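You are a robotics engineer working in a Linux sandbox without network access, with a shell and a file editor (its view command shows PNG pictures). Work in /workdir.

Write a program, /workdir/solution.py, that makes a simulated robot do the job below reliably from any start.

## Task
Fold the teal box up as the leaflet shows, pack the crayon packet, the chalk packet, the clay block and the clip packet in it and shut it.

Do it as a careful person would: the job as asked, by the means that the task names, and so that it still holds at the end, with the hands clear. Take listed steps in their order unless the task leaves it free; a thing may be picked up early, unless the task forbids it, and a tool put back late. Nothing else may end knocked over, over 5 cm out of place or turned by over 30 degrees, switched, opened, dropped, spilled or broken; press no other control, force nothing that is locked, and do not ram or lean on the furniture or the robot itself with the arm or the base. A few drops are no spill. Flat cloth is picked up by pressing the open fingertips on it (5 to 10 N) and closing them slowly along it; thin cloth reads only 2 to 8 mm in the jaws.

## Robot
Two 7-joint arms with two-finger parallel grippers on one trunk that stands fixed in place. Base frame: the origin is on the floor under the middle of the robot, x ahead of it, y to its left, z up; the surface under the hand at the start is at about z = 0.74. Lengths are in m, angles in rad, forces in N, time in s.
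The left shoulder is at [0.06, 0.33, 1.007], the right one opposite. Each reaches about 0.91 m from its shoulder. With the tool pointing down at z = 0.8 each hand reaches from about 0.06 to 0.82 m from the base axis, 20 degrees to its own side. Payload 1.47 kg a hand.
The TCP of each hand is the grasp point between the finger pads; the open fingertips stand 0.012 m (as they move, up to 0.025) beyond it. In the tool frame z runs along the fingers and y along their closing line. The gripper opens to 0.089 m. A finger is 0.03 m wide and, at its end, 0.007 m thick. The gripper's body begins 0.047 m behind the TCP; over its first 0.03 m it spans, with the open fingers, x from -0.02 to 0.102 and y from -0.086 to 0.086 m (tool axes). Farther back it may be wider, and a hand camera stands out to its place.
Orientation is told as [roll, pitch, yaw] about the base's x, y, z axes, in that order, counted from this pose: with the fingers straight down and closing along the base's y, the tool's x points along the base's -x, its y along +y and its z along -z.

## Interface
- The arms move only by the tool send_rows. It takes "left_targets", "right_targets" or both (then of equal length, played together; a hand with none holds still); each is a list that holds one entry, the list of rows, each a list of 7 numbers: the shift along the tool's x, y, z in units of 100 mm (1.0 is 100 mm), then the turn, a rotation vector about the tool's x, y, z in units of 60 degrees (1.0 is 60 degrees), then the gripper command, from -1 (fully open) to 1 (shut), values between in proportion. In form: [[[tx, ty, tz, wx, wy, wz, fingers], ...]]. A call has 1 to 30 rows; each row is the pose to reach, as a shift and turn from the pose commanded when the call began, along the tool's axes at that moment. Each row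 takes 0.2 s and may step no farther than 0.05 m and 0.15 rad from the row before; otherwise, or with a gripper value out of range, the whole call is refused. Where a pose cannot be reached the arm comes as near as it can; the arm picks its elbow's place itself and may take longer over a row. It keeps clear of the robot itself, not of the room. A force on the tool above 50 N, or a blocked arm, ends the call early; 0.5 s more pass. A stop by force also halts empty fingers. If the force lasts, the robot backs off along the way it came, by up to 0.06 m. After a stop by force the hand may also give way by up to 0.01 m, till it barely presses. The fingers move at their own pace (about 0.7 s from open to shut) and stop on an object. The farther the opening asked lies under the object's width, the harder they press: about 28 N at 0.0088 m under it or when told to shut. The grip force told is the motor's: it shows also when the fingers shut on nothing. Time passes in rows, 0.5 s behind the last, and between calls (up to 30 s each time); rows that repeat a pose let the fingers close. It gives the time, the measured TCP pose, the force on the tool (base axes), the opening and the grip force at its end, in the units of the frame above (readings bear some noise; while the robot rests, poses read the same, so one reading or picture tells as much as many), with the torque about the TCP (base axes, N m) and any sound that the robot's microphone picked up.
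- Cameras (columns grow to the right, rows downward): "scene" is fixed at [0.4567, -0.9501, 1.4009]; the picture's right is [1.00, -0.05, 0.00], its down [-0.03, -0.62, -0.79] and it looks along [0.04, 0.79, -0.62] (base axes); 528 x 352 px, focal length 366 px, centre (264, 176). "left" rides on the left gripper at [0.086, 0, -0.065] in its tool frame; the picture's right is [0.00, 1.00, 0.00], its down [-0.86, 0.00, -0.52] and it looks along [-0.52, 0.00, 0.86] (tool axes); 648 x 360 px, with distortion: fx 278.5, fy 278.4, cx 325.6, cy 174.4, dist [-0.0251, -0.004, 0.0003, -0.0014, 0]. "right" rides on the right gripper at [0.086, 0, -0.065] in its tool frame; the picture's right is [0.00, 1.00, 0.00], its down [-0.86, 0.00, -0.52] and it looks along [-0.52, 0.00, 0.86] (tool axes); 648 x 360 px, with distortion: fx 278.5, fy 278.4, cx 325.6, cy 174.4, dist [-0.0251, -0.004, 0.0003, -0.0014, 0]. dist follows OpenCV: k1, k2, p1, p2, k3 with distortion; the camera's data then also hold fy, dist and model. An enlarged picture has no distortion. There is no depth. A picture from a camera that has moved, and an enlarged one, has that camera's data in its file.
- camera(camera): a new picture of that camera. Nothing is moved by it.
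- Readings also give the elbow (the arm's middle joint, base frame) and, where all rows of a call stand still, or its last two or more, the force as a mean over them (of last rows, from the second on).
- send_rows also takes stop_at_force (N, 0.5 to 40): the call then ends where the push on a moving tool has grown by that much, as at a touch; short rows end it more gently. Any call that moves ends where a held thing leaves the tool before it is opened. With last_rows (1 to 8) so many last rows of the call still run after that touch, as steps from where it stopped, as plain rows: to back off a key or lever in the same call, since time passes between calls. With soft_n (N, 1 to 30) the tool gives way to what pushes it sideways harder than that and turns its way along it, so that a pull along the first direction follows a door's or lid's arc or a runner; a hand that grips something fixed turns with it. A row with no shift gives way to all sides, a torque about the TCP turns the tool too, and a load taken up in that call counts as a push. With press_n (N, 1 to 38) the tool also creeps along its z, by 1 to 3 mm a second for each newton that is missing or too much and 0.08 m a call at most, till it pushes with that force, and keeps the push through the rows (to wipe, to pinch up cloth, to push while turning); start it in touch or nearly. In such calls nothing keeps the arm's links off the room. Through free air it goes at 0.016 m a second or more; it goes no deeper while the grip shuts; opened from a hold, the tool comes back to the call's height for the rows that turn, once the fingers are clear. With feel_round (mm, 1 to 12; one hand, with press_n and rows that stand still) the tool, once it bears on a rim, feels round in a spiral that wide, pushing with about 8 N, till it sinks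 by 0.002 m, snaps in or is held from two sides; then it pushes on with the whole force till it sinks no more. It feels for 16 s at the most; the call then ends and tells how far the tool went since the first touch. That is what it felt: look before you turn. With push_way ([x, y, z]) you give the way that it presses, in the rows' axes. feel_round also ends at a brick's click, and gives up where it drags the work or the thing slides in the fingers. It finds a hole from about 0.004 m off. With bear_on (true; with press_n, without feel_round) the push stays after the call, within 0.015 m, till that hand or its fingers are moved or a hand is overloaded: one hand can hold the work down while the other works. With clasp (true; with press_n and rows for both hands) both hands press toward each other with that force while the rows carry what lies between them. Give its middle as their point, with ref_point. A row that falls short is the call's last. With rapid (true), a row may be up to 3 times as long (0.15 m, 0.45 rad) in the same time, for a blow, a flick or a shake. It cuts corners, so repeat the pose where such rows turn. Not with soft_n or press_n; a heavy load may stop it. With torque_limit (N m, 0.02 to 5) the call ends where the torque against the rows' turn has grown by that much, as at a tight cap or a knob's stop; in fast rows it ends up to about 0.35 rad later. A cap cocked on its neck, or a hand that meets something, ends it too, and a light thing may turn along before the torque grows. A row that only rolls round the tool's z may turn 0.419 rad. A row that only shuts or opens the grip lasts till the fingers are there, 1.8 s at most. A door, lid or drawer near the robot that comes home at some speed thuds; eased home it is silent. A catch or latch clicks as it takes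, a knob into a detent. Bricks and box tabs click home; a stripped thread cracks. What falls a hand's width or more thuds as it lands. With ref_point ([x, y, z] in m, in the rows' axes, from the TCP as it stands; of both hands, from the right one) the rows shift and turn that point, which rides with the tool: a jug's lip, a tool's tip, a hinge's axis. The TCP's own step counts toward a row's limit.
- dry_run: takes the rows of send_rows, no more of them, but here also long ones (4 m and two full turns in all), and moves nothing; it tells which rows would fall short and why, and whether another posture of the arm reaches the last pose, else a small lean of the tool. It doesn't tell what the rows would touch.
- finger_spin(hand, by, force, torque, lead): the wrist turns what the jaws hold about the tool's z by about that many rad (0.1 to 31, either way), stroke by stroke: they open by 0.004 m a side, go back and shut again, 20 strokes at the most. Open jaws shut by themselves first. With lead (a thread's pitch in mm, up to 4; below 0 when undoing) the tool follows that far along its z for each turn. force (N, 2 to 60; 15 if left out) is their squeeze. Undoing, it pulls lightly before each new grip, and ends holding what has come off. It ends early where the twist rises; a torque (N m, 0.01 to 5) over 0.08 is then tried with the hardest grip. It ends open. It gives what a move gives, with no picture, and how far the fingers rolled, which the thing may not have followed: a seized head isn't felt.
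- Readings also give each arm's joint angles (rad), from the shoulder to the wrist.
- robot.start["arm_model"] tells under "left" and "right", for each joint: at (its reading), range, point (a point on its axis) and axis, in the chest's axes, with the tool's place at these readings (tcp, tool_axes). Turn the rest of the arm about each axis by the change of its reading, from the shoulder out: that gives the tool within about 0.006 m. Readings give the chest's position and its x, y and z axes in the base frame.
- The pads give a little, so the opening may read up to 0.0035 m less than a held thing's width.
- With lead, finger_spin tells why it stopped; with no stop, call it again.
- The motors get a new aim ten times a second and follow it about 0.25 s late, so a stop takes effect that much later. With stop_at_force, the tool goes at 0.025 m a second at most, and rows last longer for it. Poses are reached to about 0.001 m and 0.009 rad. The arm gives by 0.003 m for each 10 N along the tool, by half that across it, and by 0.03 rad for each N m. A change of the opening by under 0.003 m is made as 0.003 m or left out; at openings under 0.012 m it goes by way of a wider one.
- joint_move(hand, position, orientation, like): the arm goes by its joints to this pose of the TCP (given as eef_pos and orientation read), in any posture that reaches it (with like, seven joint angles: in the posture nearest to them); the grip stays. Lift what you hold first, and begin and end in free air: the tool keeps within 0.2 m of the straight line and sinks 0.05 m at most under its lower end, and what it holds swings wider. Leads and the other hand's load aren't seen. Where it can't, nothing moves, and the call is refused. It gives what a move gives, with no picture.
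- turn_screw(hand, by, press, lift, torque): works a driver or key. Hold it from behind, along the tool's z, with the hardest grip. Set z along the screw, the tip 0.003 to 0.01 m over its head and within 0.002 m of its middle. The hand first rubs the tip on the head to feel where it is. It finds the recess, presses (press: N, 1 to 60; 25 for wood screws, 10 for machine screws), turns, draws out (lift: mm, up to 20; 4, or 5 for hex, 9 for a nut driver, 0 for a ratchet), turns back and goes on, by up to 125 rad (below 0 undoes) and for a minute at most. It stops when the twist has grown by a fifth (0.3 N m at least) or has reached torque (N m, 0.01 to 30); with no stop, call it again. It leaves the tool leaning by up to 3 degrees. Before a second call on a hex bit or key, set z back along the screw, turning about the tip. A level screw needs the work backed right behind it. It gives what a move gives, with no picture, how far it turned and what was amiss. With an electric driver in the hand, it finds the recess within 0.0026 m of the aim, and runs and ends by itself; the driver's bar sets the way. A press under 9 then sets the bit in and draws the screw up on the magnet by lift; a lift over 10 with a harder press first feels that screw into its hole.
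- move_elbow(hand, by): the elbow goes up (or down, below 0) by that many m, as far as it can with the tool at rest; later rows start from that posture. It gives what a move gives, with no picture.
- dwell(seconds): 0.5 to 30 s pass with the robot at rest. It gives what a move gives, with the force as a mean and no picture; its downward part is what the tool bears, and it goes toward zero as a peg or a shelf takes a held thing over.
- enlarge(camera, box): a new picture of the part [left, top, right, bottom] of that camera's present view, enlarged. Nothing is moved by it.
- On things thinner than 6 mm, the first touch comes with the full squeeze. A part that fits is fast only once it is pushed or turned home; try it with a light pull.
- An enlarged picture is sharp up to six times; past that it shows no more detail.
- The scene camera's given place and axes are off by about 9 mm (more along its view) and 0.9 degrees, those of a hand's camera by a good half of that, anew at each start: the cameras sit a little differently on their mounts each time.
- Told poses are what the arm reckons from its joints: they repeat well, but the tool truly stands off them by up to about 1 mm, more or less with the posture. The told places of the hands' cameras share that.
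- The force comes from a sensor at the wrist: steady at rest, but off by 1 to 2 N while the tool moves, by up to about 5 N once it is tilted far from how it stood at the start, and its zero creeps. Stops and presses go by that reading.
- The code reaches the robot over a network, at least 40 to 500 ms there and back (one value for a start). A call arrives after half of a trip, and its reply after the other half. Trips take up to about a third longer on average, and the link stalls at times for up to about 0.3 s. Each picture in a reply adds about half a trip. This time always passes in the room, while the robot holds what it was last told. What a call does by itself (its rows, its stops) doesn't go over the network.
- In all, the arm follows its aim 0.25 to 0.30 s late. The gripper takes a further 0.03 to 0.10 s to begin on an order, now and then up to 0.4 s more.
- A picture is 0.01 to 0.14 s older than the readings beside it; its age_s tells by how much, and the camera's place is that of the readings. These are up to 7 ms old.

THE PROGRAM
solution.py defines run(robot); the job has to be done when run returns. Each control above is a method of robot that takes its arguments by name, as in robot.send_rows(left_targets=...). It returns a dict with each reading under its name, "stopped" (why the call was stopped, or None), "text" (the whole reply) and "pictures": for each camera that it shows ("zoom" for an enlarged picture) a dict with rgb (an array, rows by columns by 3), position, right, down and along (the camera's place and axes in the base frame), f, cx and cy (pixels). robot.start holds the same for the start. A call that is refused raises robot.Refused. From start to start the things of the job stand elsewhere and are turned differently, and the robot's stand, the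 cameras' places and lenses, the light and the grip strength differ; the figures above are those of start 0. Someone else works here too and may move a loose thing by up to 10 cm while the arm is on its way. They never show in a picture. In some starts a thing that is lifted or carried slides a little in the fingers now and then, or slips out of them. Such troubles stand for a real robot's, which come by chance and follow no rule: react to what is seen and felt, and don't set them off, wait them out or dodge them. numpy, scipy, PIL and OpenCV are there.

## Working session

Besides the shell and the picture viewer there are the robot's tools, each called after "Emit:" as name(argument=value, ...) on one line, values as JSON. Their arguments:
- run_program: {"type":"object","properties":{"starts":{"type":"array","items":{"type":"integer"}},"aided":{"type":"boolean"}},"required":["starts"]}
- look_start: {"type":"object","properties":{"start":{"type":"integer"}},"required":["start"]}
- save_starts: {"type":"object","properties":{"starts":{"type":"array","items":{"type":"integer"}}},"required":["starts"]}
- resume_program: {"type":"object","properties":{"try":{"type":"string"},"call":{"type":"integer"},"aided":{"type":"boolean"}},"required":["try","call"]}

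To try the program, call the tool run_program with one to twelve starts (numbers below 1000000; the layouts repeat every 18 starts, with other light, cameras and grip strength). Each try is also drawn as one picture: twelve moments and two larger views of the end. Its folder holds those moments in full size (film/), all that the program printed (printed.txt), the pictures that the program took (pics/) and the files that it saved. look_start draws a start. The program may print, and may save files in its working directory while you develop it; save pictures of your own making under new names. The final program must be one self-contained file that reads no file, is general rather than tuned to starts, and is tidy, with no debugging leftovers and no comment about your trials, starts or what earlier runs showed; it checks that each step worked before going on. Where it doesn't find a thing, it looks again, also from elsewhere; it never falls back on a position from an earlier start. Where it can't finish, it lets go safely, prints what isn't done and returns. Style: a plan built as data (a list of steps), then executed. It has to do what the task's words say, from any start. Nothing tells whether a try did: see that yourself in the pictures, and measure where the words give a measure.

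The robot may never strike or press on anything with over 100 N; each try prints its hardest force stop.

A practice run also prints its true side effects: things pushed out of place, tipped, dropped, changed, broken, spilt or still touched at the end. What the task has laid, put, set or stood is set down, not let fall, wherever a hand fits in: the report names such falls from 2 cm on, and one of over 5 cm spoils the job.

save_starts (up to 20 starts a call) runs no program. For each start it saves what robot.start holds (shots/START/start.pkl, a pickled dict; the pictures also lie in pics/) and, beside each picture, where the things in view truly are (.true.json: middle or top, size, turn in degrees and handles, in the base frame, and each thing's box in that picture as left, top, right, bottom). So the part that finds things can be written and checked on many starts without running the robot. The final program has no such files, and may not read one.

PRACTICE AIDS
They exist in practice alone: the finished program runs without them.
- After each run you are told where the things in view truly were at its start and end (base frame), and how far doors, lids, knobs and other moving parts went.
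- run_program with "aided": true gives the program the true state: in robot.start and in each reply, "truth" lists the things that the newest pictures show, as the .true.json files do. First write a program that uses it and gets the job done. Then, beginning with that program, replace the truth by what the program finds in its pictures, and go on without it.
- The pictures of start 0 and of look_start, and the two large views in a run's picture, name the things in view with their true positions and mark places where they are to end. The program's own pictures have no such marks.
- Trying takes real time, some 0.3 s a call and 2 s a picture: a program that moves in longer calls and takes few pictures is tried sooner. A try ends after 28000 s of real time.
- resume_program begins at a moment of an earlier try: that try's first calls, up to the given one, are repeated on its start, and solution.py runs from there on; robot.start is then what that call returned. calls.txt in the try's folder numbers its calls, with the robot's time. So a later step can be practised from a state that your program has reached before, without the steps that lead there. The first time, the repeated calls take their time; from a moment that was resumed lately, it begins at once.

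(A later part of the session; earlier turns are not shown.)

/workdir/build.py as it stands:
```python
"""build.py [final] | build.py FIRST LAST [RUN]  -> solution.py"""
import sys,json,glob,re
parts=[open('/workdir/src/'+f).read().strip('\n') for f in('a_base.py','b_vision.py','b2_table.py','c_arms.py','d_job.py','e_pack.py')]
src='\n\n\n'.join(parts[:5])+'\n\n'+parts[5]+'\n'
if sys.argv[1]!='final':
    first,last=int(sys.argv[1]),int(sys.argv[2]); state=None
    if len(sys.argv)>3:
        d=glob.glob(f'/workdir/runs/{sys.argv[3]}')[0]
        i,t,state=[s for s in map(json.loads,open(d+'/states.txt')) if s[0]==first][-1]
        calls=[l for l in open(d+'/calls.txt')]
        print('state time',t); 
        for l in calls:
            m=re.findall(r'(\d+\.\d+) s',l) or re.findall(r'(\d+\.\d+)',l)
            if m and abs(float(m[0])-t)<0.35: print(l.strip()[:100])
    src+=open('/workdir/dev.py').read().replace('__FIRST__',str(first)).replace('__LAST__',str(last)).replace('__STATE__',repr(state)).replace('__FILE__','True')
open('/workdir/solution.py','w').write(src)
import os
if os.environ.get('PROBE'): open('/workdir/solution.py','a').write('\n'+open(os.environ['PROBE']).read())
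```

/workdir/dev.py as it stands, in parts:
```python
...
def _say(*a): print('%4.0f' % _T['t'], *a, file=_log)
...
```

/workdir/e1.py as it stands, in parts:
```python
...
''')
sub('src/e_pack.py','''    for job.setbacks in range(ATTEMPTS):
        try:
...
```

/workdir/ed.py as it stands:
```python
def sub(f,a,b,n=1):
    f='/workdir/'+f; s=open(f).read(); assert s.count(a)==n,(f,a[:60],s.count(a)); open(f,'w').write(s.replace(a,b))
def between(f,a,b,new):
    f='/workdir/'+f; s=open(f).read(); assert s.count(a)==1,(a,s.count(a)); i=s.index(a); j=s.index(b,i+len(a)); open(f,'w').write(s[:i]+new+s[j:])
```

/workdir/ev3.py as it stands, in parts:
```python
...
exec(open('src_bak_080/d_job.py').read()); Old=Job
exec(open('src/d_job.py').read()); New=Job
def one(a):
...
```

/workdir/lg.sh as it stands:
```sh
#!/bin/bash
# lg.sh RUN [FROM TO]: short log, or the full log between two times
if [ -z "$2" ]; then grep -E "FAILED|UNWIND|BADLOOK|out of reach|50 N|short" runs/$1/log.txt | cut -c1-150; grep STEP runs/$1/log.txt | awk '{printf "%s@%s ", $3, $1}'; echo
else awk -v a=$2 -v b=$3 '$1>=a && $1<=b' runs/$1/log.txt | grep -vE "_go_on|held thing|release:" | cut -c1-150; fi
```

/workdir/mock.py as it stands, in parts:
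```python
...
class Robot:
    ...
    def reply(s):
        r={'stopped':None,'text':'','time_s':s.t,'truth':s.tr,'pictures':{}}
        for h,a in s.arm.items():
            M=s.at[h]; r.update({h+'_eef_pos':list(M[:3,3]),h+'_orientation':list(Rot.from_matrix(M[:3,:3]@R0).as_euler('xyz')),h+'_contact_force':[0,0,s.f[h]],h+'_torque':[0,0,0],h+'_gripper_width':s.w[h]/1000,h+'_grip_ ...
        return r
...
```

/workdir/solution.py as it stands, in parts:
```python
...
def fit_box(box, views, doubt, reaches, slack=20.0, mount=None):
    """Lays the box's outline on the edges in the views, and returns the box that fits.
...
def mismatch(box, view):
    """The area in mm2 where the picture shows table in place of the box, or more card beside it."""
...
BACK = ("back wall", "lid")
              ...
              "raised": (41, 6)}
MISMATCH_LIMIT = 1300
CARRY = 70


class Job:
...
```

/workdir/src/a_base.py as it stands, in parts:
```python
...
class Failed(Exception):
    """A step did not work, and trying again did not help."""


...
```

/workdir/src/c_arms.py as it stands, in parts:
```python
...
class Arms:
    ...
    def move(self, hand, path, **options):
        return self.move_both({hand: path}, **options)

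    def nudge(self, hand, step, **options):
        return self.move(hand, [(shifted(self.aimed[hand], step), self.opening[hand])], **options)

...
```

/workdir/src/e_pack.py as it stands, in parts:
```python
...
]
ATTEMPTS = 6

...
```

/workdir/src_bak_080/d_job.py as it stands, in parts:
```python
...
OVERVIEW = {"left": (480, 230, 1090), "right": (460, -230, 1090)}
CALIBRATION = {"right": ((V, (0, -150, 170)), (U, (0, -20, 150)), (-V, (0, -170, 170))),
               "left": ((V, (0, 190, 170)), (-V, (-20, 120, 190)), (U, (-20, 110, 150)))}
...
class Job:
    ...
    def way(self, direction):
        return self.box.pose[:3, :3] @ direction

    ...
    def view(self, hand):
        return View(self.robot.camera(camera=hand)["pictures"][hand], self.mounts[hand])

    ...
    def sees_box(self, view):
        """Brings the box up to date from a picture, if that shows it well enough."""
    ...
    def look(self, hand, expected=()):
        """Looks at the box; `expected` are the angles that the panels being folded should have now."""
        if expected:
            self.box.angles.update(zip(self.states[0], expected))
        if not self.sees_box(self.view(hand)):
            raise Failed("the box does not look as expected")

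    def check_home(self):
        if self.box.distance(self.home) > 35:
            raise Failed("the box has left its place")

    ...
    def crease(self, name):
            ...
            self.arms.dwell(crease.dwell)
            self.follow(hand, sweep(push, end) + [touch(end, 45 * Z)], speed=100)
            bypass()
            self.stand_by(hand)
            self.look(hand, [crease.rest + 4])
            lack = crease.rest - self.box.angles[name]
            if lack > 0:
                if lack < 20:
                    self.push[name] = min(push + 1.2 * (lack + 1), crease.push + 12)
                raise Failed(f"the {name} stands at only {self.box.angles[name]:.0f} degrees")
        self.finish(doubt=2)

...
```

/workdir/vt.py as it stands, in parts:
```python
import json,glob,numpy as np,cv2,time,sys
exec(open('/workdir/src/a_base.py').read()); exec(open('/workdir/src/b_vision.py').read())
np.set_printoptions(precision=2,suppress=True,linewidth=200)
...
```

```bash
cd /workdir && cat > e2.py <<'E'
from ed import sub
f='src/d_job.py'
sub(f,'''        """Looks at the box; `expected` are the angles that the panels being folded should have now."""
        if expected:
            self.box.angles.update(zip(self.states[0], expected))
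        if not self.sees_box(self.view(hand)):
            raise Failed("the box does not look as expected")
''','''        """Looks at the box; `expected` are the angles that the panels being folded should have now."""
        if expected:
            self.box.angles.update(zip(self.states[0], expected))
        if self.sees_box(self.view(hand)):
            return
        self.arms.nudge(hand, self.way(STEP_BACK[hand]))
        if not self.sees_box(self.view(hand)):
            raise Failed("the box does not look as expected")
''')
sub(f,'''CALIBRATION = {''','''STEP_BACK = {"left": 80 * V, "right": -50 * V + 30 * Z}
CALIBRATION = {''')
sub(f,'crease.push + 12)','crease.push + 7)')
sub('src/e_pack.py','ATTEMPTS = 6','ATTEMPTS = 8')
E
PYTHONPATH=. python3 e2.py; cat dev.py
```

```text
# ================================================================ development wrapper
import json as _json, sys as _sys, traceback as _tb
_FIRST, _LAST, _STATE = __FIRST__, __LAST__, __STATE__
_log = open('log.txt', 'w', buffering=1) if __FILE__ else _sys.stdout
_T = {'t': 0, 'truth': {}, 'job': None, 'n': 0, 'p': 0}
_short = lambda n: ''.join(w[0] for w in n.replace('teal box ', '').replace('lid wing', 'wing').replace('lid flap', 'flap').split())
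def _say(*a): print('%4.0f' % _T['t'], *a, file=_log)
def _r(a, k=1): return ' '.join('%.*f' % (k, x) for x in np.ravel(a))
def _wrap_robot(robot):
    class R:
        start, Refused = robot.start, robot.Refused
        def __getattr__(s, name):
            def call(**kw):
                r = getattr(robot, name)(**kw); _T['t'] = r.get('time_s', _T['t']); _T['n'] += 1; _T['p'] += name == 'camera'
                if 'truth' in r:
                    _T['truth'].update({t['name']: t for t in r['truth']})
                extra = [l for l in r['text'].split('\n') if 'heard' in l or 'stopped' in l or 'short' in l]
                if extra and 'held thing' in extra[0]: extra = ['held thing ' + extra[0][8:30]] + extra[1:]
                if extra: _say('    >>', ' | '.join(extra)[:150])
                return r
            return call
    return R()
def _angles():
    a = {_short(n): t['now'] for n, t in _T['truth'].items() if 'now' in t}; old = _T.get('shown', {})
    ch = {k: v for k, v in a.items() if abs(v - old.get(k, 0)) >= 2}; _T['shown'] = {**old, **ch}
    return ' '.join('%s%.0f' % kv for kv in ch.items())
_mb = Arms.move_both
def _move_both(s, paths, **kw):
    ok = _mb(s, paths, **kw); job = _T['job']; f = _sys._getframe(1); names = []
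    while f and len(names) < 3:
        if f.f_code.co_name not in ('move', 'follow', 'nudge', 'grip'): names.append('%s:%d' % (f.f_code.co_name, f.f_lineno))
        f = f.f_back
    for h in paths:
        off = np.linalg.norm(s.pose(h)[:3, 3] - s.aimed[h][:3, 3]); F = s.force(h)
        if job.box is not None and (not names[0].startswith('travel') or off > 3):
            _say('  ', names[0], h[0], _r(job.in_box(carry(s.pose(h), tip(s.width(h))))), 'w%.1f' % s.width(h), 'F', _r(job.box.pose[:3, :3].T @ F, 0), 'off%.0f' % off if off > 3 else '', '' if ok else 'STOP', _angles())
    for h in paths:
        if names[0].startswith('travel') or 'reach' in s.reply['text'] or _T.get('joints'):
            with open('joints.txt', 'a') as f: print('%4.0f' % _T['t'], _T.get('step'), names[1], h[0], _r(np.degrees(s.reply[h + '_joint angles']), 0), '| tcp', _r(s.pose(h)[:3, 3], 0), '| elb', _r(1000 * np.array(s.reply[h + '_elbow']), 0), '| cam %.0f' % unaim(s.pose(h)[:3, :3])[0], 'REACH' if 'out of reach' in s.reply['text'] else '', file=f)
    return ok
Arms.move_both = _move_both
_fits = Job.fits
def _fits2(s, box, view, leeway=1):
    ok = _fits(s, box, view, leeway)
    if box is not None and (not ok or box is not _T.get('lastbox')):
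        _T['lastbox'] = box
        b = _T['truth'].get('teal box'); tr = {_short(n): t['now'] for n, t in _T['truth'].items() if 'now' in t}
        e = _r([box.place[0] - 1000 * b['centre'][0], box.place[1] - 1000 * b['centre'][1], wrapped(box.place[2] - b['yaw'] - 180)]) if b else ''
        d = ' '.join('%s%.0f' % (_short(n), box.angles[n]) + ('/%.0f' % tr[_short(n)] if _short(n) in tr else '') for n in s.doubt
                     if abs(box.angles[n] - (s.box.angles[n] if s.box else 0)) > 1.5 or abs(box.angles[n] - tr.get(_short(n), box.angles[n])) > 4)
        _say(' LOOK' if ok else ' BADLOOK', '#%d' % _T['p'], _r(box.place), '|', e, '| e%.2f m%.0f' % (box.error, mismatch(box, view)), d)
    return ok
Job.fits = _fits2
_sp = sight_packet
def sight_packet(view, packet, level=()):
    g = _sp(view, packet, level); n = [k for k in PACKETS if PACKETS[k] is packet][0]; t = _T['truth'].get(n)
    _say(' SIGHT #%d' % _T['p'], n[:5], None if g is None else _r(g.foot) + ' y%.0f m%.1f' % (g.yaw, g.miss), '|',
         _r([*(g.foot - 1000 * np.array(t['centre']) + [0, 0, packet.size[2] / 2]), wrapped(g.yaw - t['yaw'] - 90, 180)]) if g and t else '')
    return g
_uw = Arms.unwind
def _unwind(s, hand):
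    _say(' UNWIND', hand, _r(np.degrees(s.reply[hand + '_joint angles']), 0)); _uw(s, hand); _say(' UNWOUND', hand, _r(np.degrees(s.reply[hand + '_joint angles']), 0), _r(s.pose(hand)[:3, 3], 0))
Arms.unwind = _unwind
import base64 as _b64, zlib as _zl
_ROOMS = (ROOM_FOR_FRONT, ROOM_FOR_WING, ROOM_FOR_LID)
def _pack(t): return t and [_b64.b64encode(_zl.compress(np.packbits(t.things).tobytes())).decode(), float(t.edge)]
def _unpack(s):
    if not isinstance(s, list): return None
    a = np.unpackbits(np.frombuffer(_zl.decompress(_b64.b64decode(s[0])), np.uint8)).astype(bool).reshape(230, 360)
    t = TableMap.__new__(TableMap); t.things = a; t.edge = s[1]; t.edge_margin = 12; t.to_things = 4 * (ndimage.distance_transform_edt(~a) - ndimage.distance_transform_edt(a)); return t
_view = Job.view
def _view2(s, hand):
    v = _view(s, hand); b = _T['truth'].get('teal box')
    if s.box is not None:
        with open('looks.txt', 'a') as f: print(_json.dumps(dict(n=_T['p'], t=_T['t'], hand=hand, at=v.told[:3, 3].round(1).tolist(), mount=np.r_[v.mount.on_hand, v.mount.in_room].round(3).tolist(), place=s.box.place.round(1).tolist(),
            angles={k: round(float(x), 1) for k, x in s.box.angles.items()}, doubt=s.doubt, states=s.states, step=_T.get('step'),
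            truth=b and [1000 * b['centre'][0], 1000 * b['centre'][1], wrapped(b['yaw'] + 180)],
            now={n[9:].replace('lid wing', 'wing').replace('lid flap', 'flap'): t['now'] for n, t in _T['truth'].items() if 'now' in t})), file=f)
    return v
Job.view = _view2
_perform = perform
def _state(job):
    return dict(mounts={h: np.r_[job.mounts[h].on_hand, job.mounts[h].in_room].round(3).tolist() for h in HANDS}, states=job.states, home=None if job.home is None else job.home.tolist(), clicks=job.arms.clicks, place=job.box.place.round(2).tolist(), angles={k: round(float(v), 1) for k, v in job.box.angles.items()},
                doubt=job.doubt, held=None if job.held is None else [i for i, s in enumerate(_ALL) if s.hold is job.held][0],
                room=None if job.room is None else [r is job.room for r in _ROOMS].index(True), table=_pack(job.table),
                pressing={h: [p.round(5).tolist() for p in v] for h, v in job.arms.pressing.items()},
                aimed={h: job.arms.aimed[h].round(6).tolist() for h in HANDS}, opening={h: float(job.arms.opening[h]) for h in HANDS})
def perform(job, step):
    i = [k for k, s in enumerate(_ALL) if s is step][0]
    if _T['job'] is None and _STATE:
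        S = _STATE; job.box = Box(S['place'], S['angles']); job.doubt = S['doubt']; job.states = S['states']; job.home = S['home'] and np.array(S['home']); job.arms.clicks = S['clicks']; job.held = None if S['held'] is None else _ALL[S['held']].hold
        job.room = None if S['room'] is None else _ROOMS[S['room']]; job.table = _unpack(S.get('table'))
        for h in HANDS: job.mounts[h].on_hand = np.array(S['mounts'][h][:6]); job.mounts[h].in_room = np.array(S['mounts'][h][6:])
        for h in HANDS:
            if np.linalg.norm(np.array(S['aimed'][h])[:3, 3] - job.arms.aimed[h][:3, 3]) < (35 if h in S['pressing'] else 4): job.arms.aimed[h] = np.array(S['aimed'][h]); job.arms.opening[h] = S['opening'][h]
        job.arms.pressing = {h: tuple(np.array(p) for p in v) for h, v in S['pressing'].items()}
    _T['job'] = job; _T['step'] = i
    _say('STEP', i, step.goal, '#%d' % _T['n'])
    if job.table is None and i >= 1:
        job.release(); job.table = 1; job.table = TableMap(job.find_box().values(), job.box, 12)
    try:
        _perform(job, step)
    except Exception as e:
        _say('FAILED', i, repr(e)); raise
    if __FILE__:
        with open('states.txt', 'a') as f: print(_json.dumps([i + 1, _T['t'], _state(job)]), file=f)
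_ALL = list(PLAN); PLAN[:] = _ALL[_FIRST:_LAST]
_run = run
def run(robot):
    _T['t'] = robot.start.get('time_s', 0)
    _run(_wrap_robot(robot))
```

```bash
cd /workdir && cat > probe2.py <<'E'
def _look(self, hand, expected=()):
    if expected:
        self.box.angles.update(zip(self.states[0], expected))
    back = self.arms.aimed[hand]
    ok = self.arms.nudge(hand, self.way(STEP_BACK[hand]))
    _say(' BACK', hand, ok, 'reach' in self.arms.reply['text'])
    seen = self.sees_box(self.view(hand))
    self.arms.move(hand, [(back, self.arms.opening[hand])])
    if not seen:
        _say(' SECOND LOOK FAILS')
        if not self.sees_box(self.view(hand)):
            raise Failed("the box does not look as expected")
Job.look = _look
E
PROBE=probe2.py python3 build.py 0 21
```

```text
(no output)
```

Emit:
run_program(starts=[105,100], aided=true)

```text
start 105: the program ran to its end; ended at 932 s after 488 calls; force stops 0; side effects: none; picture: runs/082_start105/film.png
truly, at the start (base frame, m): teal box middle [0.421, -0.174, 0.741], turned 176.0 degrees; crayon packet middle [0.499, 0.286, 0.757], turned -88.0 degrees; teal box inside top [0.421, -0.176, 0.743], turned 176.0 degrees; chalk packet middle [0.502, 0.196, 0.759], turned -88.0 degrees; clay block middle [0.629, 0.29, 0.758], turned -88.0 degrees; clip packet middle [0.632, 0.2, 0.758], turned -88.0 degrees; teal box front wall middle [0.429, -0.061, 0.741], turned to -0.0 degrees (shut 90.0, open 0.0); teal box wall top middle [0.431, -0.031, 0.741], turned to -0.0 degrees (shut 90.0, open 0.0); teal box inner wall middle [0.433, -0.002, 0.741], turned to -0.0 degrees (shut 90.0, open 0.0); teal box left front ear middle [0.556, -0.07, 0.741], turned to -0.0 degrees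 (shut 90.0, open 0.0); teal box left side middle [0.549, -0.183, 0.741], turned to 0.0 degrees (shut 90.0, open 0.0); teal box right front ear middle [0.301, -0.053, 0.741], turned to -0.0 degrees (shut 90.0, open 0.0); teal box right side middle [0.293, -0.165, 0.741], turned to 0.0 degrees (shut 90.0, open 0.0); teal box back wall middle [0.413, -0.287, 0.741], turned to -0.0 degrees (shut 90.0, open 0.0); teal box left back ear middle [0.541, -0.295, 0.741], turned to 0.0 degrees (shut 90.0, open 0.0); teal box right back ear middle [0.285, -0.277, 0.741], turned to 0.0 degrees (shut 90.0, open 0.0)
truly, at the end (base frame, m): teal box wall top middle [0.46, -0.025, 0.795], turned to 87.1 degrees (shut 90.0, open 0.0); teal box front wall middle [0.459, -0.022, 0.768], turned to 89.5 degrees (shut 90.0, open 0.0); teal box inner wall middle [0.46, -0.029, 0.769], turned to 92.1 degrees (shut 90.0, open 0.0); teal box lid flap middle [0.46, -0.034, 0.767], turned to 85.7 degrees (shut 90.0, open 0.0); teal box lid middle [0.467, -0.116, 0.792], turned to 94.1 degrees (shut 90.0, open 0.0); teal box left lid wing middle [0.562, -0.106, 0.771], turned to 92.4 degrees (shut 90.0, open 0.0); teal box left side middle [0.567, -0.101, 0.768], turned to 89.6 degrees (shut 90.0, open 0.0); teal box right side middle [0.365, -0.116, 0.768], turned to 89.6 degrees (shut 90.0, open 0.0); order board middle [0.566, 0.243, 0.744], turned -88.0 degrees; teal box back wall middle [0.473, -0.196, 0.768], turned to 87.9 degrees (shut 90.0, open 0.0); box leaflet middle [0.767, -0.214, 0.873], turned -107.0 degrees
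truly, parts that move: teal box front wall turns from 90 (shut) to 0 (open) degrees: -0 at the start, -0.1 to 90.5 on the way, 89.5 at the end; teal box wall top turns from 90 (shut) to 0 (open) degrees: -0 at the start, -0.4 to 97.5 on the way, 87.1 at the end; teal box inner wall turns from 90 (shut) to 0 (open) degrees: -0 at the start, -1.6 to 108.8 on the way, 92.1 at the end; teal box left front ear turns from 90 (shut) to 0 (open) degrees: -0 at the start, -25.7 to 149.4 on the way, 89.6 at the end; teal box left side turns from 90 (shut) to 0 (open) degrees: 0 at the start, 0 to 145.5 on the way, 89.6 at the end; teal box right front ear turns from 90 (shut) to 0 (open) degrees: -0 at the start, -31.2 to 149.5 on the way, 89.6 at the end; teal box right side turns from 90 (shut) to 0 (open) degrees: 0 at the start, 0 to 147.6 on the way, 89.6 at the end; teal box back wall turns from 90 (shut) to 0 (open) degrees: -0 at the start, -0.5 to 90.5 on the way, 87.9 at the end
Could not pack the crayon packet: the crayon packet does not lie at its place
The box is folded, packed and shut.

start 100: the program ran to its end; ended at 816 s after 455 calls; force stops 0; side effects: none; picture: runs/082_start100/film.png
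truly, at the start (base frame, m): teal box middle [0.45, -0.154, 0.741], turned -161.0 degrees; crayon packet middle [0.69, 0.14, 0.757], turned 66.0 degrees; teal box inside top [0.45, -0.155, 0.743], turned -161.0 degrees; chalk packet middle [0.726, 0.223, 0.759], turned 66.0 degrees; clay block middle [0.57, 0.192, 0.758], turned 66.0 degrees; clip packet middle [0.607, 0.275, 0.758], turned 66.0 degrees; teal box front wall middle [0.413, -0.046, 0.741], turned to -0.0 degrees (shut 90.0, open 0.0); teal box wall top middle [0.404, -0.018, 0.741], turned to -0.0 degrees (shut 90.0, open 0.0); teal box inner wall middle [0.394, 0.01, 0.741], turned to -0.0 degrees (shut 90.0, open 0.0); teal box right front ear middle [0.292, -0.088, 0.741], turned to -0.0 degrees (shut 90.0, open 0.0); teal box right side middle [0.328, -0.195, 0.741], turned to 0.0 degrees (shut 90.0, open 0.0); teal box left front ear middle [0.535, -0.006, 0.741], turned to -0.0 degrees (shut 90.0, open 0.0); teal box left side middle [0.571, -0.113, 0.741], turned to 0.0 degrees (shut 90.0, open 0.0); teal box back wall middle [0.486, -0.261, 0.741], turned to -0.0 degrees (shut 90.0, open 0.0); teal box right back ear middle [0.364, -0.301, 0.741], turned to 0.0 degrees (shut 90.0, open 0.0); teal box left back ear middle [0.607, -0.219, 0.741], turned to 0.0 degrees (shut 90.0, open 0.0)
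truly, at the end (base frame, m): teal box middle [0.481, -0.092, 0.741], turned -179.0 degrees; teal box wall top middle [0.479, -0.009, 0.795], turned to 86.5 degrees (shut 90.0, open 0.0); teal box front wall middle [0.478, -0.006, 0.768], turned to 89.5 degrees (shut 90.0, open 0.0); teal box inner wall middle [0.479, -0.013, 0.769], turned to 92.8 degrees (shut 90.0, open 0.0); teal box lid flap middle [0.479, -0.017, 0.766], turned to 85.5 degrees (shut 90.0, open 0.0); teal box lid middle [0.481, -0.099, 0.791], turned to 94.3 degrees (shut 90.0, open 0.0); teal box left side middle [0.582, -0.09, 0.768], turned to 89.7 degrees (shut 90.0, open 0.0); teal box left lid wing middle [0.576, -0.094, 0.77], turned to 94.2 degrees (shut 90.0, open 0.0); order board middle [0.648, 0.207, 0.744], turned 66.0 degrees; teal box right side middle [0.379, -0.095, 0.768], turned to 89.6 degrees (shut 90.0, open 0.0); teal box back wall middle [0.483, -0.18, 0.768], turned to 88.0 degrees (shut 90.0, open 0.0); box leaflet middle [0.823, -0.235, 0.873], turned -73.0 degrees
truly, parts that move: teal box front wall turns from 90 (shut) to 0 (open) degrees: -0 at the start, -0.9 to 90.5 on the way, 89.5 at the end; teal box wall top turns from 90 (shut) to 0 (open) degrees: -0 at the start, -0.3 to 97.5 on the way, 86.5 at the end; teal box inner wall turns from 90 (shut) to 0 (open) degrees: -0 at the start, -1.1 to 108.3 on the way, 92.8 at the end; teal box right front ear turns from 90 (shut) to 0 (open) degrees: -0 at the start, -33.3 to 151.1 on the way, 89.6 at the end; teal box right side turns from 90 (shut) to 0 (open) degrees: 0 at the start, 0 to 148.1 on the way, 89.6 at the end; teal box left front ear turns from 90 (shut) to 0 (open) degrees: -0 at the start, -24.8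 to 150.8 on the way, 89.6 at the end; teal box left side turns from 90 (shut) to 0 (open) degrees: 0 at the start, 0 to 145.2 on the way, 89.7 at the end; teal box back wall turns from 90 (shut) to 0 (open) degrees: -0 at the start, -0.7 to 90.5 on the way, 88 at the end
The box is folded, packed and shut.
```

```bash
cd /workdir && for r in 082_start105 082_start100; do ./lg.sh $r; grep -E "SECOND|BACK .* (False|True True)" runs/$r/log.txt; grep -A1 " BACK" runs/$r/log.txt | grep LOOK | cut -c1-110; done; grep -E "SIGHT|set_down|FAILED|STEP 1[6-7]|pack:|pick:" runs/082_start105/log.txt | head -30 | cut -c1-130
```

```text
 748 FAILED 16 Failed('the crayon packet does not lie at its place')
 849  UNWIND left 149 -46 -122 94 -42 65 40
0@0 1@40 2@48 3@102 4@160 5@213 6@241 7@289 8@343 9@401 10@442 11@472 12@525 13@553 14@605 15@655 16@719 16@772 17@782 18@813 19@844 20@880 
  46  BACK right True False
  53  BACK right True False
  63  BACK right True False
 100  BACK right True False
 110  BACK right True False
 120  BACK right True False
 157  BACK right True False
 167  BACK right True False
 178  BACK right True False
 211  BACK right True False
 239  BACK right True False
 248  BACK right True False
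 256  BACK right True False
 286  BACK right True False
 296  BACK right True False
 306  BACK right True False
 341  BACK right True False
 353  BACK left True False
 363  BACK left True False
 399  BACK left True False
 424  BACK left True False
 441  BACK left True False
 450  BACK right True False
 470  BACK right True False
 479  BACK right True False
 490  BACK right True False
 522  BACK right True False
 535  BACK right True False
 551  BACK right True False
 560  BACK right True False
 569  BACK right True False
 603  BACK right True False
 614  BACK right True False
 623  BACK right True False
 653  BACK right True False
 663  BACK right True False
 673  BACK right True False
 717  BACK left True False
 736  BACK right True False
 770  BACK left True False
 799  BACK right True False
 831  BACK right True False
 869  BACK right True False
 884  BACK left True False
 930  BACK left True False
  46  LOOK #10 420.4 -173.7 -4.0 | -0.6 0.3 -0.0 | e0.26 m0 
  53  LOOK #11 420.4 -173.6 -4.0 | -0.6 0.4 -0.0 | e0.27 m0 
  63  LOOK #12 420.6 -173.6 -4.0 | -0.4 0.4 -0.0 | e0.28 m0 
 100  LOOK #13 432.6 -181.5 1.1 | -0.4 0.5 0.1 | e0.33 m0 
 110  LOOK #14 430.7 -179.8 1.4 | -0.3 1.2 0.4 | e0.28 m0 
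 120  LOOK #15 430.8 -180.4 1.5 | -0.2 0.6 0.5 | e0.30 m0 
 157  LOOK #16 426.2 -184.8 -1.0 | 0.2 0.2 -0.0 | e0.37 m0 lfe-16/-11 lbe-11/-11
 167  LOOK #17 426.5 -183.8 -1.1 | -0.5 0.2 -0.1 | e0.31 m0 lfe-16/-11
 178  LOOK #18 426.6 -183.7 -1.2 | -0.4 0.3 -0.2 | e0.31 m0 lfe-16/-11
 211  LOOK #19 426.4 -183.9 -1.4 | 0.4 1.1 -0.4 | e0.30 m0 lfe-16/-11
 239  LOOK #20 426.2 -184.0 -1.4 | 0.2 1.0 -0.4 | e0.30 m0 lfe-16/-10
 248  LOOK #21 426.1 -183.5 -1.4 | 0.1 0.5 -0.4 | e0.30 m0 lfe-16/-10
 256  LOOK #22 426.2 -183.7 -1.4 | 0.2 0.3 -0.4 | e0.30 m0 lfe-16/-10
 286  LOOK #23 427.2 -183.3 -1.1 | 0.2 0.7 -0.1 | e0.35 m0 
 296  LOOK #24 427.1 -182.8 -1.1 | 0.1 0.2 -0.1 | e0.34 m0 
 306  LOOK #25 427.2 -182.8 -1.1 | 0.2 0.2 -0.1 | e0.35 m0 
 341  LOOK #26 426.4 -182.2 -1.4 | -0.6 0.8 -0.4 | e0.43 m0 
 353  LOOK #27 427.9 -182.3 -1.2 | 1.9 -0.3 -0.2 | e0.36 m0 
 363  LOOK #28 429.1 -182.3 -1.2 | 1.1 0.7 -0.2 | e0.34 m0 
 399  LOOK #29 431.8 -187.6 -1.5 | 1.8 -2.6 -0.5 | e0.76 m0 fw39/41 wt34/35 iw12/9
 424  LOOK #30 431.1 -186.9 -1.4 | 1.1 -1.9 -0.4 | e0.88 m0 fw86/90 wt85/79 iw94/100
 441  LOOK #31 430.8 -187.2 -1.3 | 0.8 -2.2 -0.3 | e0.85 m0 fw86/90
 450  LOOK #32 427.2 -183.8 -1.3 | -0.8 0.2 -0.3 | e0.49 m0 ls89/89
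 470  LOOK #33 430.0 -103.8 -4.4 | -0.0 0.2 -0.4 | e0.49 m0 
 479  LOOK #34 429.8 -105.5 -4.4 | -0.2 -1.5 -0.4 | e0.74 m0 
 490  LOOK #35 429.7 -105.7 -4.4 | -0.3 -0.7 -0.4 | e0.80 m0 
 522  LOOK #36 428.5 -105.8 -4.6 | -0.5 -0.8 0.4 | e0.89 m0 lw92/93
 535  LOOK #37 429.0 -104.1 -4.8 | 0.0 -0.1 0.2 | e0.56 m0 
 551  LOOK #38 464.4 -113.4 3.5 | -0.6 0.6 -0.5 | e0.58 m0 
 560  LOOK #39 464.8 -115.0 3.6 | -0.2 -1.0 -0.4 | e0.80 m0 
 569  LOOK #40 464.8 -115.2 3.6 | -0.2 -1.2 -0.4 | e0.83 m0 
 603  LOOK #41 467.4 -112.4 5.1 | -0.6 -0.4 0.1 | e0.93 m0 
 614  LOOK #42 465.9 -113.0 4.8 | -0.1 -1.0 -0.2 | e0.84 m0 
 623  LOOK #43 465.8 -113.1 4.8 | -0.2 -1.1 -0.2 | e0.88 m0 
 653  LOOK #44 465.8 -110.4 4.8 | -0.2 0.6 -0.2 | e1.08 m0 
 663  LOOK #45 465.7 -110.2 4.8 | -0.3 0.8 -0.2 | e0.61 m0 
 673  LOOK #46 465.5 -110.2 4.7 | -0.5 0.8 -0.3 | e0.63 m0 
 717  LOOK #47 466.4 -111.9 4.8 | 0.4 -1.9 -0.2 | e0.53 m0 bw36/37 l2/-0
 736  LOOK #50 466.2 -110.5 4.7 | 0.2 -0.5 -0.3 | e0.80 m0 bw38/37 l-1/-0
 770  LOOK #56 465.8 -108.7 4.6 | -0.2 -1.7 -0.4 | e0.52 m0 
 799  LOOK #62 465.9 -107.1 4.6 | -0.1 -0.1 -0.4 | e0.79 m0 l-2/-1
 831  LOOK #67 466.0 -107.4 4.6 | 0.0 -0.4 -0.4 | e0.80 m0 
 869  LOOK #72 466.1 -107.2 4.6 | 0.1 -0.2 -0.4 | e0.79 m0 
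 884  LOOK #75 465.9 -108.7 4.6 | -0.1 -1.7 -0.4 | e0.48 m0 
 930  LOOK #76 466.2 -110.0 4.1 | 0.2 -1.0 0.1 | e0.81 m0 rs92/90
0@0 1@38 2@69 3@120 4@171 5@219 6@246 7@292 8@341 9@396 10@433 11@442 12@491 13@502 14@548 15@595 16@656 17@682 18@712 19@740 20@768 
  44  BACK right True False
  68  BACK right True False
  74  BACK right True False
  83  BACK right True False
 119  BACK right True False
 127  BACK right True False
 135  BACK right True False
 169  BACK right True False
 177  BACK right True False
 186  BACK right True False
 217  BACK right True False
 245  BACK right True False
 253  BACK right True False
 261  BACK right True False
 290  BACK right True False
 298  BACK right True False
 306  BACK right True False
 338  BACK right True False
 349  BACK left True False
 358  BACK left True False
 394  BACK left True False
 416  BACK left True False
 431  BACK left True False
 440  BACK right True False
 448  BACK right True False
 456  BACK right True False
 489  BACK right True False
 500  BACK right True False
 508  BACK right True False
 517  BACK right True False
 547  BACK right True False
 557  BACK right True False
 566  BACK right True False
 593  BACK right True False
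 603  BACK right True False
 612  BACK right True False
 654  BACK left True False
 671  BACK right True False
 699  BACK right True False
 728  BACK right True False
 757  BACK right True False
 771  BACK left True False
 815  BACK left True False
  44  LOOK #10 449.4 -154.0 18.7 | -0.6 -0.0 -0.3 | e0.29 m0 
  68  LOOK #11 478.9 -91.4 0.0 | -1.1 -0.4 0.0 | e0.28 m0 
  74  LOOK #12 479.0 -91.5 0.0 | -1.0 -0.5 0.0 | e0.27 m0 
  83  LOOK #13 479.4 -91.4 0.0 | -0.6 -0.4 0.0 | e0.28 m0 
 119  LOOK #14 487.2 -96.0 3.4 | -0.8 0.0 0.4 | e0.32 m0 
 127  LOOK #15 485.3 -95.0 3.7 | -0.7 -0.0 -0.3 | e0.28 m0 
 135  LOOK #16 485.8 -95.7 3.7 | -0.2 -0.7 -0.3 | e0.31 m0 
 169  LOOK #17 480.6 -99.3 1.3 | -1.4 -0.3 0.3 | e0.38 m0 lfe-16/-10 lbe-11/-10
 177  LOOK #18 481.2 -98.9 1.2 | -0.8 0.1 0.2 | e0.32 m0 lfe-16/-10
 186  LOOK #19 481.4 -98.8 1.2 | -0.6 0.2 0.2 | e0.31 m0 lfe-16/-10
 217  LOOK #20 480.8 -98.9 1.0 | -1.2 0.1 0.0 | e0.31 m0 lfe-16/-10
 245  LOOK #21 480.8 -98.8 1.0 | -0.2 0.2 -0.0 | e0.30 m0 lfe-16/-10
 253  LOOK #22 480.5 -98.0 1.1 | -0.5 -0.0 0.1 | e0.30 m0 lfe-16/-10
 261  LOOK #23 480.5 -98.0 1.1 | -0.5 0.0 0.1 | e0.31 m0 lfe-16/-10
 290  LOOK #24 477.3 -100.0 0.1 | -0.7 -0.0 0.1 | e0.34 m0 lfe83/88
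 298  LOOK #25 476.8 -99.4 0.0 | -1.2 0.6 0.0 | e0.35 m0 
 306  LOOK #26 476.8 -100.1 0.0 | -1.2 -0.1 0.0 | e0.36 m0 
 338  LOOK #27 477.9 -100.4 0.4 | -1.1 -0.4 0.4 | e0.45 m0 
 349  LOOK #28 478.5 -100.1 0.2 | 0.5 -0.1 0.2 | e0.35 m0 
 358  LOOK #29 479.2 -99.6 0.3 | 0.2 0.4 0.3 | e0.33 m0 
 394  LOOK #30 480.2 -104.6 0.2 | 0.2 -2.6 -0.8 | e0.73 m0 fw39/41 wt34/34 iw11/9
 416  LOOK #31 480.6 -103.0 0.3 | 0.6 -2.0 -0.7 | e0.86 m0 fw87/90 wt85/80 iw94/100
 431  LOOK #32 480.3 -102.4 0.4 | 0.3 -1.4 -0.6 | e0.87 m0 fw87/90
 440  LOOK #33 478.6 -100.0 0.7 | -1.4 -0.0 -0.3 | e0.48 m0 ls88/89
 448  LOOK #34 479.1 -101.9 0.7 | -0.9 -1.9 -0.3 | e0.76 m0 
 456  LOOK #35 478.8 -101.7 0.8 | -1.2 -1.7 -0.2 | e0.81 m0 
 489  LOOK #36 478.5 -102.2 0.4 | -0.5 -2.2 0.4 | e0.92 m0 lw94/95
 500  LOOK #37 478.2 -99.8 0.3 | -0.8 0.2 0.3 | e0.59 m0 
 508  LOOK #38 478.4 -101.7 0.3 | -0.6 -1.7 0.3 | e0.82 m0 
 517  LOOK #39 479.2 -102.2 0.3 | -0.8 -2.2 0.3 | e0.84 m0 
 547  LOOK #40 481.7 -99.3 1.8 | -0.3 -1.3 -0.2 | e0.95 m0 rw100/90
 557  LOOK #41 479.4 -99.7 1.6 | -0.6 -1.7 -0.4 | e0.88 m0 rw93/90
 566  LOOK #42 479.2 -99.8 1.7 | -0.8 -1.8 -0.3 | e0.90 m0 rw90/90
 593  LOOK #43 480.0 -96.6 1.5 | -1.0 -0.6 0.5 | e1.04 m0 
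 603  LOOK #44 479.5 -96.5 1.5 | -0.5 -0.5 0.5 | e0.63 m0 
 612  LOOK #45 479.7 -96.2 1.5 | -0.3 -0.2 0.5 | e0.65 m0 
 654  LOOK #46 479.2 -96.6 1.3 | -1.8 -1.6 0.3 | e0.58 m0 bw34/35 l2/-0
 671  LOOK #49 479.8 -96.0 1.6 | -1.2 -1.0 0.6 | e0.81 m0 bw36/35 l-1/-0
 699  LOOK #54 479.5 -92.6 1.5 | -0.5 -0.6 0.5 | e0.81 m0 
 728  LOOK #59 479.4 -92.6 1.5 | -0.6 -0.6 0.5 | e0.81 m0 
 757  LOOK #64 479.6 -92.3 1.5 | -0.4 -0.3 0.5 | e0.81 m0 
 771  LOOK #67 478.9 -93.7 1.1 | -1.1 -1.7 0.1 | e0.60 m0 bw34/34 l0/-1
 815  LOOK #68 478.9 -93.8 1.1 | -2.1 -1.8 0.1 | e0.80 m0 
 719 STEP 16 pack the crayon packet #362
 722  SIGHT #48 crayo 501.3 286.0 749.0 y2 m0.4 | 2.3 0.0 0.0 -0.0
 724  SIGHT #49 crayo 498.3 286.4 749.0 y2 m0.9 | -0.7 0.4 0.0 -0.1
 724  SIGHT #49 chalk 501.1 195.5 749.0 y2 m0.5 | -0.9 -0.5 0.0 -0.1
 724  SIGHT #49 clay  None | 
 724  SIGHT #49 clip  None | 
 731    pick:1310 l 65.2 394.1 12.8 w59.7 F -0 -0 0   
 732    pick:1312 l 65.3 394.2 11.6 w52.1 F 0 -1 0   
 738  SIGHT #51 crayo 455.3 28.4 813.0 y4 m1.3 | 0.3 0.4 2.0 0.3
 740    pack:1359 l -38.7 30.9 73.8 w52.1 F 0 -0 -0   
 743    set_down:1324 l -37.9 31.4 7.5 w52.1 F -0 -0 -0  STOP 
 745    set_down:1328 l -38.2 31.3 8.6 w58.7 F 0 -0 0   
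 747    set_down:1330 l -38.4 30.1 87.3 w58.7 F -0 -0 0   
 748    pack:1363 l 4.7 30.5 124.2 w88.7 F -0 -0 0   
 748  SIGHT #52 crayo 420.8 -80.1 743.0 y4 m1.2 | -5.2 -0.1 0.0 0.2
 748 FAILED 16 Failed('the crayon packet does not lie at its place')
 772 STEP 16 pack the crayon packet #398
 775  SIGHT #57 crayo 456.8 -72.8 743.0 y94 m8.7 | 30.8 7.2 0.0 -89.9
 778  SIGHT #58 crayo 427.3 -78.2 743.0 y4 m0.9 | 1.3 1.8 0.0 -0.1
 782  SIGHT #59 crayo 422.8 -80.2 743.0 y4 m0.9 | -3.2 -0.2 0.0 0.1
 782 STEP 17 pack the chalk packet #404
 785  SIGHT #60 chalk 502.9 195.5 749.0 y2 m0.3 | 0.9 -0.5 0.0 0.0
 788  SIGHT #61 chalk 500.9 196.1 749.0 y2 m0.9 | -1.1 0.1 0.0 -0.2
 788  SIGHT #61 crayo None | 
 788  SIGHT #61 clay  None | 
 788  SIGHT #61 clip  None | 
 794    pick:1310 l 58.4 300.0 12.7 w51.7 F -0 -0 -0   
 796    pick:1312 l 58.5 300.0 11.6 w44.1 F -0 -0 0   
 801  SIGHT #63 chalk 454.2 33.3 809.0 y4 m1.2 | -1.8 0.3 -2.0 -0.1
 804    pack:1359 l -43.4 -36.6 73.4 w44.1 F -0 -0 -0   
```

```bash
cd /workdir && cat src/b2_table.py; python3 build.py final; python3 -m pyflakes solution.py 2>&1 | head; awk 'length>120' solution.py | head; grep -nE "open\(|truth|DEV|start [0-9]" solution.py; diff final_080.py solution.py
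```

```text
# ---------------------------------------------------------------- the table and the packets

class TableMap:
    """Where the table's near edge runs, and how far each spot lies from the things that stand on it."""

    CELL = 4
    CORNER = np.array([100.0, -900.0])

    def __init__(self, views, box, edge_margin):
        self.edge_margin = edge_margin
        cells = np.moveaxis(np.mgrid[:230, :360], 0, -1)
        ground = np.concatenate([self.CORNER + self.CELL * cells, np.full((230, 360, 1), TABLE)], axis=-1)
        top, free, taken = np.zeros((3, 230, 360), bool)
        for view in views:
            pixels = view.project(ground)
            lit_wood = view.wood & (view.rgb[..., 1] > 0.65 * WOOD[1])
            lit, wood, dark = (view.read(layer, pixels) > 0.5 for layer in (lit_wood, view.table, view.dark))
            covered = box.covers(view, pixels.reshape(-1, 2)).reshape(wood.shape)
            top |= lit
            free |= wood | ndimage.binary_dilation(covered, iterations=3)
            taken |= view.shows(pixels, 3) & ~dark
        free = largest_patch(ndimage.binary_opening(ndimage.binary_closing(free), iterations=2))
        top = ndimage.binary_opening(top, iterations=3)
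        self.edge = np.percentile(ground[top.argmax(axis=0), 0, 0][top.any(axis=0)], 25)
        self.things = ndimage.binary_opening(taken & ~free & (ground[..., 0] > self.edge + 16), iterations=2)
        self.to_things = self.CELL * (ndimage.distance_transform_edt(~self.things)
                                      - ndimage.distance_transform_edt(self.things))

    def clearance(self, points):
        cells = np.moveaxis((points - self.CORNER) / self.CELL, -1, 0)
        return ndimage.map_coordinates(self.to_things, cells, order=1, mode="nearest")

    def trouble(self, places, room, margin=0):
        """By how many mm a box at these places lacks room, table under it, or the arms' reach."""
        def laid(points):
            spots = (places[:, :1] + 1j * places[:, 1:2]
                     + np.exp(1j * np.radians(places[:, 2:])) * (np.asarray(points, float) @ [1, 1j]))
            return np.stack([spots.real, spots.imag], axis=-1)

        def past_limits(reaches):
            return np.hstack([np.linalg.norm(laid([spot]) - SHOULDER[hand][:2], axis=-1) - limit
                              for hand, spot, limit in reaches])

        outline = np.concatenate([np.linspace(a, b, 9) for a, b in zip(room.outline, np.roll(room.outline, 1, 0))])
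        crowded = margin - self.clearance(laid(np.concatenate([outline, 0.6 * outline]))).min(axis=1)
        overhang = margin + self.edge - laid([(-105, 90), (-105, -90), (-80, -300)])[..., 0].min(axis=1)
        far = margin + past_limits(room.farthest).max(axis=1)
        near = margin - past_limits(room.nearest).min(axis=1)
        askew = 2 * np.maximum(-8 - wrapped(places[:, 2]), wrapped(places[:, 2]) - room.most_yaw)
        brink = self.edge_margin + margin / 2 - np.abs(laid([room.footing])[:, 0, 0] - self.edge)
        return np.maximum([2 * crowded, overhang, far, near, askew, 3 * brink], 0).sum(axis=0)

    def best_place(self, room):
        places = np.mgrid[350:571:5, -330:-69:5, -8:17:4].reshape(3, -1).T.astype(float)
        unease = (((places - (470, -110, 0)) / (30, 60, 5)) ** 2).sum(axis=1)
        return places[np.argmin(self.trouble(places, room) + 0.5 * self.trouble(places, room, 10) + unease)]


Packet = namedtuple("Packet", "size hue hue_span pale slot")
PACKETS = {
    "crayon packet": Packet((90, 52, 16), 50, 8, 0.42, (-37, 31)),
    "chalk packet": Packet((82, 44, 20), 225, 20, 0.17, (-42, -38)),
    "clay block": Packet((75, 40, 18), 0, 14, 0.17, (43, -38)),
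    "clip packet": Packet((60, 40, 18), 125, 24, 0.11, (48, 31)),
}
BOARD = 9.0
Sighting = namedtuple("Sighting", "foot yaw miss")


def packet_patch(view, packet, level):
    """The pixels of a packet's colour that lie together, without its dim mirror images in the fingers."""
    hue, saturation, value = cv2.cvtColor(view.rgb / 255, cv2.COLOR_RGB2HSV).transpose(2, 0, 1)
    chroma = saturation * value * (np.abs(wrapped(hue - packet.hue)) < packet.hue_span)
    strong = chroma[(chroma > 0.05) & (saturation > packet.pale + 0.07)]
    coloured = chroma > max(0.05, 0.17 * np.percentile(strong, 90) if len(strong) else 0)
    seeds = ndimage.binary_opening(coloured & (saturation > packet.pale + 0.07), iterations=2)
    pixels = np.argwhere(seeds)[:, ::-1]
    ground = view.on_level(pixels, level + packet.size[2])
    on_table = np.linalg.norm(ground[:, :2] - (550, 0), axis=1) < 520
    seeds[pixels[~on_table, 1], pixels[~on_table, 0]] = False
    if not seeds.any():
        return seeds
    middle = view.on_level(np.argwhere(largest_patch(seeds))[:, ::-1], level + packet.size[2]).mean(axis=0)
    apart = np.linalg.norm(ground - middle, axis=1) > packet.size[0]
    seeds[pixels[apart, 1], pixels[apart, 0]] = False
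    return ndimage.binary_dilation(seeds, iterations=12,
                                   mask=ndimage.binary_opening(coloured & (saturation > packet.pale)))


def beyond_hull(points, corners):
    """How far each point lies outside the corners' convex hull."""
    hull = corners[cv2.convexHull(np.float32(corners), returnPoints=False)[:, 0]]
    normals = (np.roll(hull, -1, axis=0) - hull) @ [[0, -1], [1, 0]]
    normals /= np.linalg.norm(normals, axis=1, keepdims=True) + 1e-9
    return (points @ normals.T - (hull * normals).sum(axis=1)).max(axis=1)


def fit_packet(view, packet, rim, level):
    """The place of a packet, lying on this level, whose outline best fits the rim's pixels."""
    block = (np.mgrid[:2, :2, :2].reshape(3, -1).T - (0.5, 0.5, 0)) * packet.size

    def misses(values):
        x, y, yaw, swell = values
        corners = view.project(carry(frame(turn(Z, yaw), (x, y, level)), block))
        return np.append(beyond_hull(rim, corners) - swell, 3 * swell)

    middle, _, angle = cv2.minAreaRect(np.float32(view.on_level(rim, level + 0.7 * packet.size[2])[:, :2]))
    fit = min((least_squares(misses, [*middle, angle + quarter, 0], loss="soft_l1", f_scale=0.7, diff_step=1e-5)
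               for quarter in (0, 90)), key=lambda result: result.cost)
    miss = np.percentile(np.abs(fit.fun), 75) + max(0, abs(fit.x[3]) - 1.5)
    return Sighting(np.append(fit.x[:2], level), fit.x[2], miss)


def sight_packet(view, packet, levels=()):
    """Finds a packet by its colour. Gives the middle of its underside and its turn, or None.

    It lies on one of the `levels`; without them, on what is seen around it or on another packet.
    """
    patch = packet_patch(view, packet, levels[0] if levels else TABLE + BOARD)
    rim = np.argwhere(patch & ~ndimage.binary_erosion(patch))[:, ::-1].astype(float)
    if patch.sum() < 120:
        return None
    rim = rim[(beyond_hull(rim, rim) > -1.5) & view.shows(rim, 4)]
    if len(rim) < 30:
        return None
    if not levels:
        ring = ndimage.binary_dilation(patch, iterations=8) & ~ndimage.binary_dilation(patch, iterations=4)
        ground = TABLE + (CARD if view.teal[ring].mean() > 0.4 else 0 if view.wood[ring].mean() > 0.55 else BOARD)
        levels = ground + np.array([0, 9, 18])
    sightings = [fit_packet(view, packet, rim, level) for level in levels]
    return sightings[0] if sightings[0].miss < 1.5 else min(sightings, key=lambda sighting: sighting.miss)


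def rectangle(size, pose, height=0.0):
    """Points along the outline of a rectangle of this length and width, centred on the pose."""
    corners = np.array([(1, 1), (-1, 1), (-1, -1), (1, -1)]) * size[:2] / 2
    points = np.concatenate([np.linspace(a, b, 40) for a, b in zip(corners, np.roll(corners, 1, axis=0))])
    return carry(pose, np.column_stack([points, np.full(len(points), height)]))


def packet_pose(seen):
    return frame(turn(Z, seen.yaw), seen.foot)


def freeing_shift(packet, seen, hindrances, need):
    """The short way to slide a packet so that it has the room that fingers `need` at its long sides, or None."""
    shifts = np.mgrid[-36:37:3, -36:37:3].reshape(2, -1).T
    local = carry(np.linalg.inv(packet_pose(seen)), hindrances)
    offsets = np.abs(local[local[:, 2] > 5, :2] - shifts[:, None])
    gaps = offsets - np.array(packet.size[:2]) / 2
    room = np.where(offsets[..., 0] < FINGER_HALF_WIDTH + 4, gaps[..., 1], np.inf).min(axis=1)
    lack = np.maximum(0, need + 6 - room) + np.maximum(0, 2 - gaps.max(axis=2).min(axis=1))
    best = shifts[np.argmin(3 * lack + np.linalg.norm(shifts, axis=1))]
    if room[len(shifts) // 2] > need or not best.any():
        return None
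    return turn(Z, seen.yaw) @ np.append(best, 0)
python3.13: No module named pyflakes
751a752
> STEP_BACK = {"left": 80 * V, "right": -50 * V + 30 * Z}
846,851c847,854
<         """Fits the box in the state that suits the picture best, and as it is expected to stand."""
<         guesses = [box, *map(box.folded, self.states)]
<         best = np.argmin([mismatch(guess, view) + 15 * index for index, guess in enumerate(guesses)])
<         fitted = [fit_box(guesses[index], [view], self.doubt, (slack, slack / 2, slack / 4, 3), slack)
<                   for index in ((best, 0) if best else (0,))]
<         return min(fitted, key=lambda candidate: mismatch(candidate, view))
---
>         """Fits the box in one state after another, the likeliest first, until one suits the picture."""
>         guesses, fitted, costs = [box, *map(box.folded, self.states)], [], []
>         for index in np.argsort([mismatch(guess, view) + 15 * index for index, guess in enumerate(guesses)]):
>             fitted.append(fit_box(guesses[index], [view], self.doubt, (slack, slack / 2, slack / 4, 3), slack))
>             costs.append(mismatch(fitted[-1], view) + 15 * len(costs))
>             if min(costs) < 15 * len(costs):
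>                 break
>         return fitted[np.argmin(costs)]
874a878,880
>         if self.sees_box(self.view(hand)):
>             return
>         self.arms.nudge(hand, self.way(STEP_BACK[hand]))
1092c1098
<                     self.push[name] = min(push + 1.2 * (lack + 1), crease.push + 12)
---
>                     self.push[name] = min(push + 1.2 * (lack + 1), crease.push + 7)
1470c1476
< ATTEMPTS = 6
---
> ATTEMPTS = 8
```

```bash
cd /workdir && cat > e2.py <<'E'
from ed import sub
f='src/d_job.py'
sub(f,'''        guesses, fitted, costs = [box, *map(box.folded, self.states)], [], []
        for index in np.argsort([mismatch(guess, view) + 15 * index for index, guess in enumerate(guesses)]):
            fitted.append(fit_box(guesses[index], [view], self.doubt, (slack, slack / 2, slack / 4, 3), slack))
            costs.append(mismatch(fitted[-1], view) + 15 * len(costs))
            if min(costs) < 15 * len(costs):
                break
''','''        guesses, fitted, costs = [box, *map(box.folded, self.states)], [], []
        for index in np.argsort([mismatch(guess, view) + RANK_COST * rank for rank, guess in enumerate(guesses)]):
            fitted.append(fit_box(guesses[index], [view], self.doubt, (slack, slack / 2, slack / 4, 3), slack))
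            costs.append(mismatch(fitted[-1], view) + RANK_COST * len(costs))
            if min(costs) < RANK_COST * len(costs):
                break
''')
sub(f,'MISMATCH_LIMIT = 1300\n','MISMATCH_LIMIT = 1300\nRANK_COST = 15    # by how much a less likely state has to suit a picture better\n')
sub('src/a_base.py','"""A step did not work, and trying again did not help."""','"""An attempt at a step did not work."""')
E
PYTHONPATH=. python3 e2.py && python3 build.py final && cp solution.py final_083.py && rm -rf src_bak_083 && cp -r src src_bak_083 && python3 -c "import solution; print(len(solution.PLAN))" && wc -l solution.py
```

```text
21
1511 solution.py
```

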